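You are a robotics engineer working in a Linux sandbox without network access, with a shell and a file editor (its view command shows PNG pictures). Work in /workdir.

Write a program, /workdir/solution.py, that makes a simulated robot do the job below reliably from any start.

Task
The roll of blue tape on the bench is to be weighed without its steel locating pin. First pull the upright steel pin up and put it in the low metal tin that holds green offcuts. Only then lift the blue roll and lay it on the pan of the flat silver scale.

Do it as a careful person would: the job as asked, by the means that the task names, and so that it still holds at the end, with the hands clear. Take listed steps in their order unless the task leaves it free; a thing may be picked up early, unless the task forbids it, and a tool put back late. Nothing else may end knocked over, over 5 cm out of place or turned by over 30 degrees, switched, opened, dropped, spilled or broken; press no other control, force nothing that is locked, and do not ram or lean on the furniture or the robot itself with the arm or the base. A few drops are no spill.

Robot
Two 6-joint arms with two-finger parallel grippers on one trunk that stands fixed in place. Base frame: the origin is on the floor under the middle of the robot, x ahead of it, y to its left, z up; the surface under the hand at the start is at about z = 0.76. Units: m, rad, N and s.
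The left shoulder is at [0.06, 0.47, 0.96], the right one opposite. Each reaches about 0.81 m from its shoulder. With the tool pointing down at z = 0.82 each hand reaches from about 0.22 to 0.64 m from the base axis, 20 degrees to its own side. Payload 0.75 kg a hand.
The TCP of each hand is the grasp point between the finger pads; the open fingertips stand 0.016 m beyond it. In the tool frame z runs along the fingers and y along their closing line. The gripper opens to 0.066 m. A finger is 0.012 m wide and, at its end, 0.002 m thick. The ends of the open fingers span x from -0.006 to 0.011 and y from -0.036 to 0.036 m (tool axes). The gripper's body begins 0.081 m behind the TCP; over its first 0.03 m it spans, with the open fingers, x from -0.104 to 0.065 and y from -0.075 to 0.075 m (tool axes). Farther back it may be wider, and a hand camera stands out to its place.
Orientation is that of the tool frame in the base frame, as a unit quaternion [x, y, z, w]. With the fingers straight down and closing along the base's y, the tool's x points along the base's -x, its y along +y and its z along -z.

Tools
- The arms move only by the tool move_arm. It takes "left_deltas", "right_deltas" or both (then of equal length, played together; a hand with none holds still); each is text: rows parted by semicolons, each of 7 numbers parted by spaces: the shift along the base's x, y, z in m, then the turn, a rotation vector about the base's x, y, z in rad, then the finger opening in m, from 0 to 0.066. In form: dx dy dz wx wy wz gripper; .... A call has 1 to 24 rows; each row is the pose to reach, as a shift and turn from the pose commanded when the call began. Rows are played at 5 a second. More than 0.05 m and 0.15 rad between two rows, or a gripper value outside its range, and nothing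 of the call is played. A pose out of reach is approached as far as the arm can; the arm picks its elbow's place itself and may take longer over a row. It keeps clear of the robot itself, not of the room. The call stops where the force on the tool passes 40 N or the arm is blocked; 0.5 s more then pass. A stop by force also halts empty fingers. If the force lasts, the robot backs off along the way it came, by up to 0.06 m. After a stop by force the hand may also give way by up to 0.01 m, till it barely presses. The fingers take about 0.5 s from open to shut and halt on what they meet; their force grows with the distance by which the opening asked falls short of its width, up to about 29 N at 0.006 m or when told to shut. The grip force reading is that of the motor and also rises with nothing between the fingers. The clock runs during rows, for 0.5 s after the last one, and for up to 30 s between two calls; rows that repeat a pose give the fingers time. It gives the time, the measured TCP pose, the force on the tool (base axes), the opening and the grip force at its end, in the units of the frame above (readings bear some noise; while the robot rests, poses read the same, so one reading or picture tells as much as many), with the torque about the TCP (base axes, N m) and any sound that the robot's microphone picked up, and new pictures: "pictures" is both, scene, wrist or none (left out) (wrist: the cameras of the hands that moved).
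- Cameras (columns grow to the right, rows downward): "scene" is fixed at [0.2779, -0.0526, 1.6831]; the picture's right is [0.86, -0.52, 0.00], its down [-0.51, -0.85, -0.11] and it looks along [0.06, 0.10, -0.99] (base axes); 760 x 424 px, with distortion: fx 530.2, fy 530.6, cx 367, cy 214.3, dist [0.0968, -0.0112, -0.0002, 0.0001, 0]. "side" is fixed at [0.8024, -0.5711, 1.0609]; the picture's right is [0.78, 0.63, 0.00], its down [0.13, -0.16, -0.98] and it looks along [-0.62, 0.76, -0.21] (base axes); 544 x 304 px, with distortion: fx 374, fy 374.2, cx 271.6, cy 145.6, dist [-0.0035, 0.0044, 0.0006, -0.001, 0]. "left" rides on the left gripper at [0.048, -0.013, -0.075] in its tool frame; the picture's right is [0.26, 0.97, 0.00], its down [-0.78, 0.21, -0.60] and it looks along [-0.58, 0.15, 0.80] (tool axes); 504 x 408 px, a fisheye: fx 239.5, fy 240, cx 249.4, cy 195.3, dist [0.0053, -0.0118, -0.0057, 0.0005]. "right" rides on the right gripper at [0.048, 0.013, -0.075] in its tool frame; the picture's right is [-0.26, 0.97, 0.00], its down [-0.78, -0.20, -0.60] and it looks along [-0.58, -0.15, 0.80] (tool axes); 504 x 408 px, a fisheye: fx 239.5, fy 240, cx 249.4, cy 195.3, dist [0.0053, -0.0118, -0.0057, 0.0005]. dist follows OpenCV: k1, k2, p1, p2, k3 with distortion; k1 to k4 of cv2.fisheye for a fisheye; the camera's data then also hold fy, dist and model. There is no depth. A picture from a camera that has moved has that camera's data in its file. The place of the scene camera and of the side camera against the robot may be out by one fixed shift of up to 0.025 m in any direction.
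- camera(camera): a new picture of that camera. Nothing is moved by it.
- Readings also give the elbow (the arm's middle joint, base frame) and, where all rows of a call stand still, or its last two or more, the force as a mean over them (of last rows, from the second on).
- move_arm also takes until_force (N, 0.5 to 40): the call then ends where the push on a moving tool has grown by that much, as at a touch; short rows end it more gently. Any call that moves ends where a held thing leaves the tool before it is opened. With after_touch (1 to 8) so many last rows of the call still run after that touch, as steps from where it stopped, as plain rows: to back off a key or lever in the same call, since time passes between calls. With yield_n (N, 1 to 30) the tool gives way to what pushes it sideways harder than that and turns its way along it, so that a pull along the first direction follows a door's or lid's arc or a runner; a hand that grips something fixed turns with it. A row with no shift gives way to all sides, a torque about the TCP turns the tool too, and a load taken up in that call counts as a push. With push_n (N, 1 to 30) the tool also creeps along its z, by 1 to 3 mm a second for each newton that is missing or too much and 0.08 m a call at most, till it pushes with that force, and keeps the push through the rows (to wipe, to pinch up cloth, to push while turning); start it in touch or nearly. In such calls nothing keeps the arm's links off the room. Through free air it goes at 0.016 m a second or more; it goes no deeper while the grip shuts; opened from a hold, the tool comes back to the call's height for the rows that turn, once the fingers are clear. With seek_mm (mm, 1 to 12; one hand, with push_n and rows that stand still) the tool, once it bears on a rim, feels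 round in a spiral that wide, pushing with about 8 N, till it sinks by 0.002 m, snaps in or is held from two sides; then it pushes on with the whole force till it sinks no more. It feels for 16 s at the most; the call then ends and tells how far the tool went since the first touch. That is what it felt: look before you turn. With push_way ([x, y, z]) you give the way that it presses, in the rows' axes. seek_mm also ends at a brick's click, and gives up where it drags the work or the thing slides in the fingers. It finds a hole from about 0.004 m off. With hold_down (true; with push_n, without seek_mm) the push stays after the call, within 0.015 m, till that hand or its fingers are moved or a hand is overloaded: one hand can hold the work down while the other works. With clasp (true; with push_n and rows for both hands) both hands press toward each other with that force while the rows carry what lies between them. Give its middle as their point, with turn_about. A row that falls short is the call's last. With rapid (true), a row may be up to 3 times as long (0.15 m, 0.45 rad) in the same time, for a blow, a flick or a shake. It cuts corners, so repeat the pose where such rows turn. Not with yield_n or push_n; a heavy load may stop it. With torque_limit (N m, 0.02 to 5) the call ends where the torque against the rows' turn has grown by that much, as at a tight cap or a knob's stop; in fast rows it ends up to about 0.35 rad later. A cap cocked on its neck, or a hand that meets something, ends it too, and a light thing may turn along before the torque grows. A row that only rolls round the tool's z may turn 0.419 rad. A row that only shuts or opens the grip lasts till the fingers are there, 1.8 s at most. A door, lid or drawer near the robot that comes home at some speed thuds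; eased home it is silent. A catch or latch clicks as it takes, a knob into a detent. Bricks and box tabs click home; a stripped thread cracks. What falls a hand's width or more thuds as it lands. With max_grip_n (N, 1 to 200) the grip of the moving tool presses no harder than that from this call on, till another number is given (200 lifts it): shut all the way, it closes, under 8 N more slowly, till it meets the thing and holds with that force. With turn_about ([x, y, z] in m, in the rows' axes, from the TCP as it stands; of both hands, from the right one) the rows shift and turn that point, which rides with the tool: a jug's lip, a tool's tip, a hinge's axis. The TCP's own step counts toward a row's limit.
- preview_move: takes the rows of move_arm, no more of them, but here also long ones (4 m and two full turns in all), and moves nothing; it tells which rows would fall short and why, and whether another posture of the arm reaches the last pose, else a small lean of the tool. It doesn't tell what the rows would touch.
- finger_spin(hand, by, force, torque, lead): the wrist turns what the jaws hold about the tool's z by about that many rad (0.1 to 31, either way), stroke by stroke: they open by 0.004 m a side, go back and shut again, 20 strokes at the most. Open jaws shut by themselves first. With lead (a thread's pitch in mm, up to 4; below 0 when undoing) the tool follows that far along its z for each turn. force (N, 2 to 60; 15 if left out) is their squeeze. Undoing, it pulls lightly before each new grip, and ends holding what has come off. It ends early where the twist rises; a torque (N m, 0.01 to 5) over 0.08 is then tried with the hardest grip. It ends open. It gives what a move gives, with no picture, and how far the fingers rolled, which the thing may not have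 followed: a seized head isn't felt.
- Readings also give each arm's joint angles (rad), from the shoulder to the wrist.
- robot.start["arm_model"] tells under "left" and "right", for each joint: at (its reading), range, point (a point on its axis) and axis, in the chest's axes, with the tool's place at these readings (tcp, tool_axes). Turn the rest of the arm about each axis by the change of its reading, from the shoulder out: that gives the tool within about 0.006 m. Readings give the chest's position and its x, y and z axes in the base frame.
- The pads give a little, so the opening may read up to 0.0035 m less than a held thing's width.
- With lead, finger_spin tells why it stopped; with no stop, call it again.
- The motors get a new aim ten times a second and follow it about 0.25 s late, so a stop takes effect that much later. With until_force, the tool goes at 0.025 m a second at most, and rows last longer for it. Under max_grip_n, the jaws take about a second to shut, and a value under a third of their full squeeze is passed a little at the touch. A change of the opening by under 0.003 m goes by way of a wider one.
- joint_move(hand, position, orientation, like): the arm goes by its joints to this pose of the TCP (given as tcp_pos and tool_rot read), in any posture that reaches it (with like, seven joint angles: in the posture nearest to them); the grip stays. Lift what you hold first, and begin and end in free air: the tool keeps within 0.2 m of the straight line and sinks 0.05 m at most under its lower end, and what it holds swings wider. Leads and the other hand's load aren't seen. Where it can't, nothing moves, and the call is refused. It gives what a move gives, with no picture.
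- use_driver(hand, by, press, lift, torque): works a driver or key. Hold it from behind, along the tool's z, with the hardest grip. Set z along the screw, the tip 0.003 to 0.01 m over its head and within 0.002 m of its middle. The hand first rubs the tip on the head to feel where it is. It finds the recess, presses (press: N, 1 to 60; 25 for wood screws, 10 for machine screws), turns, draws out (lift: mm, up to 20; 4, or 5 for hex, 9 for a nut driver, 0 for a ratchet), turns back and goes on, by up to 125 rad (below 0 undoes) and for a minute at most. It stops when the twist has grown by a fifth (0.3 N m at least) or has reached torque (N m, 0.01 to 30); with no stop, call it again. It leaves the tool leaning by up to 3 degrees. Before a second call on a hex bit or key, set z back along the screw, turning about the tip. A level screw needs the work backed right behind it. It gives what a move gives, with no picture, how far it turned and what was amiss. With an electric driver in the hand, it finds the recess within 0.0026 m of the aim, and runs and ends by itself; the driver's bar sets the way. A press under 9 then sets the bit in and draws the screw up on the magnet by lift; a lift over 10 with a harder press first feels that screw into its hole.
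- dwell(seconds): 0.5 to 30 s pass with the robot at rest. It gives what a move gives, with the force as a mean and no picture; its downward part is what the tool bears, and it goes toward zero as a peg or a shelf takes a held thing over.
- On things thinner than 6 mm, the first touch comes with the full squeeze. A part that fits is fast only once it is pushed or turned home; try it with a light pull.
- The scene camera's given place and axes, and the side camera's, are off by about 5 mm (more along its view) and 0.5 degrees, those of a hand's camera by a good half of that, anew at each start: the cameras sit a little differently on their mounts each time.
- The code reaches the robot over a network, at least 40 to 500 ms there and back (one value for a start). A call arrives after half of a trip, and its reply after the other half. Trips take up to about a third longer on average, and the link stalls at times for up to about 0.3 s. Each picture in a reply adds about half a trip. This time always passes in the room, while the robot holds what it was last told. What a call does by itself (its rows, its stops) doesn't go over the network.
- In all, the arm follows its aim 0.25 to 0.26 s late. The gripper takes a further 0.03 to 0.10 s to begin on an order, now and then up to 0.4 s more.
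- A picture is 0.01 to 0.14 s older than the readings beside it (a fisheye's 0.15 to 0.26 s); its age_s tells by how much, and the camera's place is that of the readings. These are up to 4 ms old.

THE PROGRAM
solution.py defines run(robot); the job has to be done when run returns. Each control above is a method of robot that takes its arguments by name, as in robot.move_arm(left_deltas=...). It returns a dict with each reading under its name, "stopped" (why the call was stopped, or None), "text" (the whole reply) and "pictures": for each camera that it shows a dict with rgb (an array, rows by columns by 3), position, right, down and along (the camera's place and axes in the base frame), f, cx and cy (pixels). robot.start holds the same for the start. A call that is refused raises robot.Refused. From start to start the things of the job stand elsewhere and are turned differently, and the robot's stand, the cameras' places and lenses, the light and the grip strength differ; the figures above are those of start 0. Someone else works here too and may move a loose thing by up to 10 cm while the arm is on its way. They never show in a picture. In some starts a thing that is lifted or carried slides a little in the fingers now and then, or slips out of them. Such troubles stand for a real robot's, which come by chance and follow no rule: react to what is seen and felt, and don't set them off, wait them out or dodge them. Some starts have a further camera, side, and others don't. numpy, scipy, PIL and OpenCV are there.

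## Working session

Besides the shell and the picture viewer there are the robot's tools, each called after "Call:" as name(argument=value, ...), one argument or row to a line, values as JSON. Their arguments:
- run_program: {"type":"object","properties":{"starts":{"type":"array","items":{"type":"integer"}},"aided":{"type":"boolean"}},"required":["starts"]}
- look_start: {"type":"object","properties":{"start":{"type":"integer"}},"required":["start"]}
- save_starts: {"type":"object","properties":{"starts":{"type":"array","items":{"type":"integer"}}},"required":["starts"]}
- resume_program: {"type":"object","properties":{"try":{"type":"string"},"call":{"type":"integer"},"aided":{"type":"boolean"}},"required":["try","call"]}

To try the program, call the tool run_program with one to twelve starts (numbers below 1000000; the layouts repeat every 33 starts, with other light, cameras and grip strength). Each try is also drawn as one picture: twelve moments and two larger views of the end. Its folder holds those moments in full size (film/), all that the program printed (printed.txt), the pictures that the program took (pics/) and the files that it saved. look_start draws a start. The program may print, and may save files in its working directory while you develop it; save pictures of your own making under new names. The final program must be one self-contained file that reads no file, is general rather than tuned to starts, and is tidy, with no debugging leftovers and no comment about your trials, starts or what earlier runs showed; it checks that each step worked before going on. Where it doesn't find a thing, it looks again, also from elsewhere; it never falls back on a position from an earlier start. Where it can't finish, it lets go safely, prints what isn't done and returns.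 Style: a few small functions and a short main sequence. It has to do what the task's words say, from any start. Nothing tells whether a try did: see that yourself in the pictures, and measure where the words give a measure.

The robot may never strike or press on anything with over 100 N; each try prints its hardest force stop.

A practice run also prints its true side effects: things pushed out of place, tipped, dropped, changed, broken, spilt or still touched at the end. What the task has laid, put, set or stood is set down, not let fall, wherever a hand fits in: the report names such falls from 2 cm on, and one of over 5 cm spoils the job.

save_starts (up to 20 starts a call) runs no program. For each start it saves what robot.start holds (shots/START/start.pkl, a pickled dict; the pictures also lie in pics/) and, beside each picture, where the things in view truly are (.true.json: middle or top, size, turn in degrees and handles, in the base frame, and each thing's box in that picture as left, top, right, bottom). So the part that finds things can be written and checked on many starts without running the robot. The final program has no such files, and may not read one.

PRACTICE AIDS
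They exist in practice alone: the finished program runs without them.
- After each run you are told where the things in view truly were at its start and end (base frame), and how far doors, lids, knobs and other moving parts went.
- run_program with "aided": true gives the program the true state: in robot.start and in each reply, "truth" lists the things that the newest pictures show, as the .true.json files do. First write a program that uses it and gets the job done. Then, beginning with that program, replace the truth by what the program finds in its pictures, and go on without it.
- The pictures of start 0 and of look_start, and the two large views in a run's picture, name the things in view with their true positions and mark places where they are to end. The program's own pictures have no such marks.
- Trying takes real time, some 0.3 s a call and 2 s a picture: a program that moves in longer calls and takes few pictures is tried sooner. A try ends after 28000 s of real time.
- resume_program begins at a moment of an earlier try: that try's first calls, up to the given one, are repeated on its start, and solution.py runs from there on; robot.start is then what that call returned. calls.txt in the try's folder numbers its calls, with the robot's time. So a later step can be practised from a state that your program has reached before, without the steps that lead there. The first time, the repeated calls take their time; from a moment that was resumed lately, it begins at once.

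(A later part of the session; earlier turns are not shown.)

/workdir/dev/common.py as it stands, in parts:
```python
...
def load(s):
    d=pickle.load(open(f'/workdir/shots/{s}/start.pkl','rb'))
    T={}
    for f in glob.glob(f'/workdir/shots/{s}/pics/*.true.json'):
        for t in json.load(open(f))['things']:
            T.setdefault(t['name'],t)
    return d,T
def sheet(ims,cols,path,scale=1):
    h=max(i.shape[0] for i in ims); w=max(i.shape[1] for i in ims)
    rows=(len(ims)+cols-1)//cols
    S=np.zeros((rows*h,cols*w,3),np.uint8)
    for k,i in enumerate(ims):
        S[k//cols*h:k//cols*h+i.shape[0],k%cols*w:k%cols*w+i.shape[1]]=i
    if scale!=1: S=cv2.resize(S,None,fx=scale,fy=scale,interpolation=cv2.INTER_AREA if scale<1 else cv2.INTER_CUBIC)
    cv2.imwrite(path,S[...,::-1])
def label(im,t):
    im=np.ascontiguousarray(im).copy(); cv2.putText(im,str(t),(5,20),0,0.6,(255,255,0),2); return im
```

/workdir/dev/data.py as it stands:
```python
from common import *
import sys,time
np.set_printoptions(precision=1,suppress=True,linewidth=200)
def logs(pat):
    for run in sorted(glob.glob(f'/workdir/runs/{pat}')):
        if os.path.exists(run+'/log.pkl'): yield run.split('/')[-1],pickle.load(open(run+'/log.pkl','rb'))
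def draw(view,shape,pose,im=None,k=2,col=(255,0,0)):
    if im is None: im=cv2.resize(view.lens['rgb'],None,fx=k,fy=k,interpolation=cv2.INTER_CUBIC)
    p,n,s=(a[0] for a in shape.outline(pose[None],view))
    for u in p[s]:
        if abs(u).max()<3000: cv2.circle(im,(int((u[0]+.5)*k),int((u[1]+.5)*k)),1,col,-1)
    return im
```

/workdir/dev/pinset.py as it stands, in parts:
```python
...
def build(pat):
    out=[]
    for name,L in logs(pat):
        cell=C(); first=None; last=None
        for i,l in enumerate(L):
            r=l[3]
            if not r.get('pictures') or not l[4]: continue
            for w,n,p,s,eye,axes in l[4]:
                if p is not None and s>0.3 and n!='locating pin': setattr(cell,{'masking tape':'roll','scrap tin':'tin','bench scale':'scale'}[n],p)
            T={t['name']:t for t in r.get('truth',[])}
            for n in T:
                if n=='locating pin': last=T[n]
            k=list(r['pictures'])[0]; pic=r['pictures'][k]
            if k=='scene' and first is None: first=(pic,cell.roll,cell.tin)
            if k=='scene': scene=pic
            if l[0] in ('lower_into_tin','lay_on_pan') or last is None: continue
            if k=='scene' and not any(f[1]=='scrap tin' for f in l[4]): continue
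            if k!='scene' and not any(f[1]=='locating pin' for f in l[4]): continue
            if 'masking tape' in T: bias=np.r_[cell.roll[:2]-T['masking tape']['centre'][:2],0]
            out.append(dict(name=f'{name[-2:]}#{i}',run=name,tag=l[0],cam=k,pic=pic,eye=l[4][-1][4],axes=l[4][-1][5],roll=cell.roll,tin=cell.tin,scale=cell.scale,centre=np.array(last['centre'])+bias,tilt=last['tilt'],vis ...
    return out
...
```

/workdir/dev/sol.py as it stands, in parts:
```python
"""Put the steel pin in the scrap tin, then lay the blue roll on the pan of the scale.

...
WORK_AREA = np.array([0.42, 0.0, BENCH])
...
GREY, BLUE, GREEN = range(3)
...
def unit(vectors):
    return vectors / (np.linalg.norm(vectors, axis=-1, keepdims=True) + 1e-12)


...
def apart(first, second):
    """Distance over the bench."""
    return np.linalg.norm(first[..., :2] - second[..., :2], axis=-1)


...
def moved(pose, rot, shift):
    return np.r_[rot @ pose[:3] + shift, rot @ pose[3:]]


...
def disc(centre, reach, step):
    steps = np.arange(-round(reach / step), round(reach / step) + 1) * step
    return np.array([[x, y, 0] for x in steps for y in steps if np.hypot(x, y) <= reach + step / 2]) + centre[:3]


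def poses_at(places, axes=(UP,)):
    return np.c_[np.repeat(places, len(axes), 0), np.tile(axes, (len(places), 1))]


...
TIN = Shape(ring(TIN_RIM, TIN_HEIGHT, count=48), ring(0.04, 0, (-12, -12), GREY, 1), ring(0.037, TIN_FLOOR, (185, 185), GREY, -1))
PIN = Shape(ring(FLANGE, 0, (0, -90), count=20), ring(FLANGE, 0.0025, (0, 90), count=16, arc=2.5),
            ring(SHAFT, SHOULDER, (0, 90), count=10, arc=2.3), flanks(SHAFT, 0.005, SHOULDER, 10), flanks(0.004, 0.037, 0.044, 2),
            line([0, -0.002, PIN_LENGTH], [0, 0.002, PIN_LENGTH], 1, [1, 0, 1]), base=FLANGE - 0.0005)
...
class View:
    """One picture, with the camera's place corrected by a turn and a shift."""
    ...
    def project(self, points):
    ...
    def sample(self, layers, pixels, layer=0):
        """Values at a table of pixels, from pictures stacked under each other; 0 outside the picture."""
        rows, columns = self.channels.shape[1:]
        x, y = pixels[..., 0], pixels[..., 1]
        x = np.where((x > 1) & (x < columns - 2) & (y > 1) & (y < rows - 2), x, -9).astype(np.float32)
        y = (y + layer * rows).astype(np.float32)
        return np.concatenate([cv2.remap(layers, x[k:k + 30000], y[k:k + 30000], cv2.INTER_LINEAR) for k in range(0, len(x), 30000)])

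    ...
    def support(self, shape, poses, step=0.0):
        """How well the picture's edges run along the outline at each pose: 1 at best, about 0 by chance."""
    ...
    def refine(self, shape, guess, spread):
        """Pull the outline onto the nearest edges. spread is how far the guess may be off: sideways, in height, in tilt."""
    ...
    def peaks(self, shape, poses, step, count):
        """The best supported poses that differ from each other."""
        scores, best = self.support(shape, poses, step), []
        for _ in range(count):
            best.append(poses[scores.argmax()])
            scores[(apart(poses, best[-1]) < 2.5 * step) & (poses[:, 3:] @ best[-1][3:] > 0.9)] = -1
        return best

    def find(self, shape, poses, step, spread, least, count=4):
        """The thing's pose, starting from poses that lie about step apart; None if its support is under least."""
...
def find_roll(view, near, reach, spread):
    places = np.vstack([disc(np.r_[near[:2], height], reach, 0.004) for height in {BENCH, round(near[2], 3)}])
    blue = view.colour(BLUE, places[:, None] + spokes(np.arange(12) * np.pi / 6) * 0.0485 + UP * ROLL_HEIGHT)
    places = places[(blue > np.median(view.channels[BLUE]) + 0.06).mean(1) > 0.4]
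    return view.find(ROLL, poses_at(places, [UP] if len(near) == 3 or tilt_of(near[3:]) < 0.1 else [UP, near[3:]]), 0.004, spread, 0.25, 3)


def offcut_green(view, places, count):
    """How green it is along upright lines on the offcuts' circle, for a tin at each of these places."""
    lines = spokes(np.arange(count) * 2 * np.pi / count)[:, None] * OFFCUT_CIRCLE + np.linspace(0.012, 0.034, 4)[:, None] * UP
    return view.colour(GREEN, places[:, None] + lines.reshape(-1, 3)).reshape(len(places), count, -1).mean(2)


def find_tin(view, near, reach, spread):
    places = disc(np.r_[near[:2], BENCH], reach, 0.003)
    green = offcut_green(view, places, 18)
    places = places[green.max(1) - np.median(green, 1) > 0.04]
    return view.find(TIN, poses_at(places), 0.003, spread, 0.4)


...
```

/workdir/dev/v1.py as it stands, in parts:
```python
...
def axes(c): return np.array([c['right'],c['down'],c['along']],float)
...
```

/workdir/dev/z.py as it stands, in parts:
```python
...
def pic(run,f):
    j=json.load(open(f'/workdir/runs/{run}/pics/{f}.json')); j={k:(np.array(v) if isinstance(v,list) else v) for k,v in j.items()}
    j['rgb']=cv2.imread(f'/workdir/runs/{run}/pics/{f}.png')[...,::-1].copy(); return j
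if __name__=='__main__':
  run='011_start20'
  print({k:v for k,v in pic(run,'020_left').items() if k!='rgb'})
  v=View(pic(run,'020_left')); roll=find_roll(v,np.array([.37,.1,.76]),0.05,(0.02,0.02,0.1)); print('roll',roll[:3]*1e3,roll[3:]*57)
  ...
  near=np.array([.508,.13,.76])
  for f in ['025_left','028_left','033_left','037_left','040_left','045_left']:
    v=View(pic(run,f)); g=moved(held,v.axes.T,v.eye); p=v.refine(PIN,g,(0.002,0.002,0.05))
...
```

View /workdir/dev/z.png

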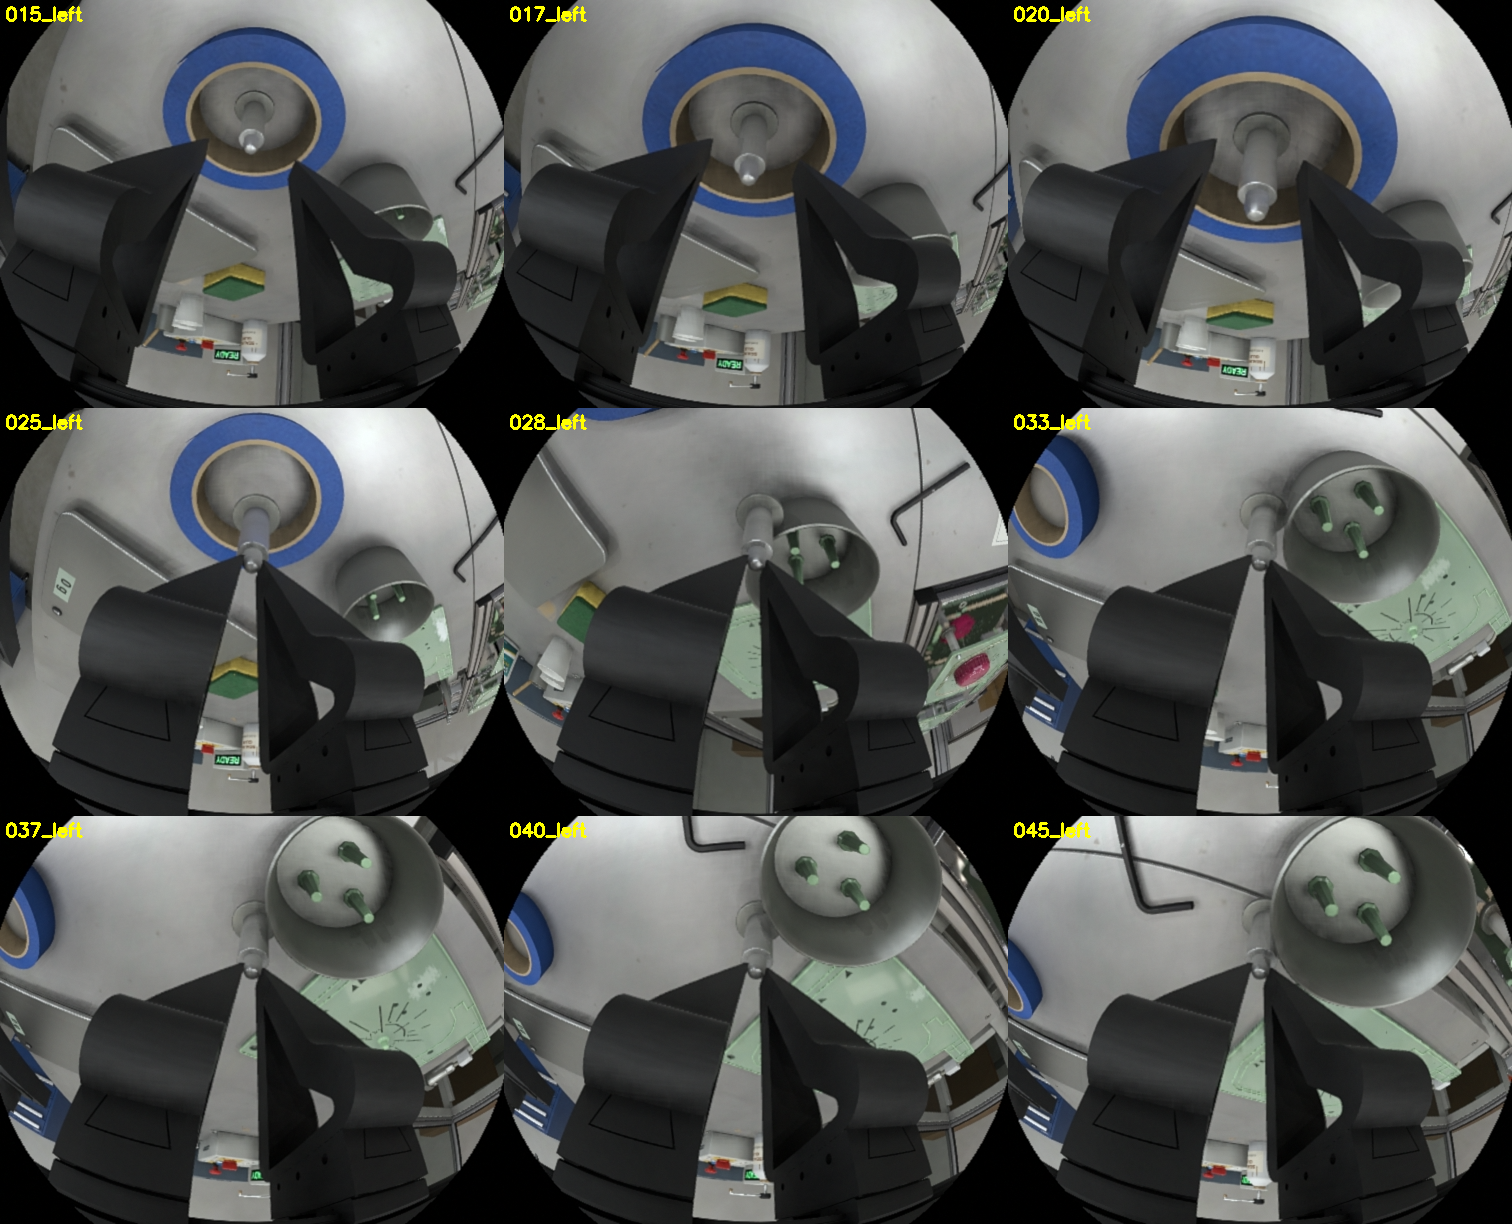

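```bash
cd /workdir/dev; cat > z2.py <<'E'
from z import *
run='011_start20'
v=View(pic(run,'020_left')); roll=find_roll(v,np.array([.37,.1,.76]),0.05,(0.02,0.02,0.1))
pin=v.find(PIN,poses_at(disc(roll,0.012,0.0015),[roll[3:]]),0.0015,(0.002,0.001,0.04),0.2)
held=moved(pin,v.axes,-v.axes@v.eye); ims=[draw(v,PIN,pin,k=4)[300:1000,700:1400]]
for f in ['025_left','028_left','033_left','037_left','040_left']:
    v=View(pic(run,f)); g=moved(held,v.axes.T,v.eye)
    P=np.vstack([poses_at(disc(g[:3]-g[3:]*s,0.012,0.002),[unit(g[3:]+d) for d in disc(np.zeros(3),0.3,0.1)]) for s in np.arange(-0.004,0.03,0.002)])
    F=np.array([v.refine(PIN,p,(0.002,0.002,0.05)) for p in v.peaks(PIN,P,0.002,6)]); S=v.support(PIN,F); p=F[S.argmax()]
    print(f,S.round(2)*100,'shift',(p-g)[:3]*1e3,(p-g)[3:]*57)
    ims.append(label(draw(v,PIN,g,draw(v,PIN,p,k=4),k=4,col=(0,255,0))[300:1000,700:1400],f))
sheet(ims,3,'z.png',0.6)
E
python z2.py
```

```text
025_left [27. 49. 32. 45. 22. 23.] shift [ -2.9   1.  -25.9] [ 1.1 -1.4 -0.1]
028_left [43. 49. 44. 47. 22. 25.] shift [ -1.   -1.1 -28.8] [-12.3   4.1  -0.7]
033_left [31. 30. 39. 29. 49. 38.] shift [ -1.9  -0.4 -28.7] [-10.5  19.3  -4.2]
037_left [29. 27. 26. 39. 19. 22.] shift [ -2.1   1.3 -26.4] [-11.2  18.5  -3.9]
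040_left [33. 30. 25. 28. 38. 18.] shift [ -2.4  -7.5 -43.4] [ 8.3 15.9 -3.7]
```

View /workdir/dev/z.png

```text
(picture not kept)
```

```bash
cd /workdir/dev; cat > z2.py <<'E'
from z import *
def best(v,shape,P,step,sp,count=4):
    if len(P)==0: return None,0
    p=v.find(shape,P,step,sp,-1,count); return p,v.support(shape,p[None])[0]
v=View(pic('011_start20','058_scene')); t=find_tin(v,WORK_AREA,0.4,(0.004,1e-5,1e-4)); print('tin found at',t[:3]*1e3,v.support(TIN,t[None]), 'green over median',offcut_green(v,t[None,:3],18).max()-np.median(v.channels[GREEN]))
o=[]
for s in range(0,40,2):
    d,T=load(s); v=View(d['pictures']['scene']); tin=np.array(T['scrap tin']['centre']); 
    places=disc(WORK_AREA,0.4,0.003); g=offcut_green(v,places,18); ok=g.max(1)-np.median(g,1)>0.04
    near=apart(places,tin)<0.05
    p,sc=best(v,TIN,poses_at(places[ok&near]),0.003,(0.004,1e-5,1e-4)); q,fs=best(v,TIN,poses_at(places[ok&~near]),0.003,(0.004,1e-5,1e-4))
    G=lambda p:(offcut_green(v,p[None,:3],18).max()-np.median(v.channels[GREEN]))
    print(s,f'true {sc:.2f} green {G(p):.3f} | false {fs:.2f} green {G(q):.3f}',q[:2]*1e3, 'roll' if apart(q,np.array(T['masking tape']['centre']))<0.04 else '')
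E
python z2.py
```

```text
tin found at [364.3 110.1 760. ] [0.6] green over median 0.011903736
0 true 0.90 green 0.170 | false 0.25 green 0.096 [284.6 -90.9] 
2 true 0.92 green 0.173 | false 0.27 green 0.390 [ 552.4 -116.5] 
4 true 0.97 green 0.145 | false 0.22 green 0.367 [576.1 -66. ] 
6 true 0.92 green 0.162 | false 0.40 green 0.032 [209.6 -91.3] 
8 true 0.93 green 0.159 | false 0.56 green 0.014 [386.9  72.5] roll
10 true 0.90 green 0.155 | false 0.59 green 0.018 [396.7  38.7] roll
12 true 0.93 green 0.147 | false 0.36 green 0.369 [ 547.1 -119.9] 
14 true 0.93 green 0.167 | false 0.58 green 0.014 [392.6  78.1] roll
16 true 0.88 green 0.162 | false 0.55 green 0.005 [367.1  75.9] roll
18 true 0.91 green 0.183 | false 0.51 green 0.008 [382.6  74.3] roll
20 true 0.92 green 0.164 | false 0.24 green 0.031 [370.4 123.4] roll
22 true 0.88 green 0.144 | false 0.64 green 0.007 [392.6 155.8] roll
24 true 0.97 green 0.159 | false 0.32 green 0.018 [399.  112.6] roll
26 true 0.89 green 0.177 | false 0.63 green 0.013 [376.   75.5] roll
28 true 0.96 green 0.153 | false 0.48 green 0.016 [399.6 101.6] roll
30 true 0.94 green 0.174 | false 0.63 green 0.010 [402.4 -12.6] roll
32 true 0.88 green 0.165 | false 0.48 green 0.014 [362.5  45.3] roll
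34 true 0.79 green 0.170 | false 0.62 green 0.008 [387.1  90.1] roll
36 true 0.91 green 0.158 | false 0.62 green 0.018 [368.8  22.2] roll
38 true 0.67 green 0.141 | false 0.47 green 0.020 [345.9 136.8] roll
```

```bash
cd /workdir/dev; cat > z3.py <<'E'
from z import *
ims=[]
runs=sorted(glob.glob('/workdir/runs/010_*'))+sorted(glob.glob('/workdir/runs/011_*'))
for r in runs:
    n=r.split('/')[-1]; fs=sorted(f.split('/')[-1][:-4] for f in glob.glob(r+'/pics/*_scene.png'))
    a,b=View(pic(n,fs[1])),View(pic(n,fs[2]))
    roll=find_roll(a,WORK_AREA,0.3,(0.004,1e-5,1e-4)); c=a.project((roll[:3]+[0.06,0,0])[None])[0].astype(int)
    d=b.channels[0]-a.channels[0]; d=cv2.GaussianBlur(d,None,0.7); d-=np.median(d)
    D=np.repeat(np.clip(128+d*500,0,255).astype(np.uint8)[...,None],3,2)
    crop=lambda im: cv2.resize(cv2.getRectSubPix(im,(200,200),(float(c[0]),float(c[1]))),None,fx=1.5,fy=1.5,interpolation=cv2.INTER_CUBIC)
    ims.append(np.vstack([label(crop(b.lens['rgb']),n[-2:]),crop(D)]))
sheet(ims,5,'z.png')
E
python z3.py
```

```text
(no output)
```

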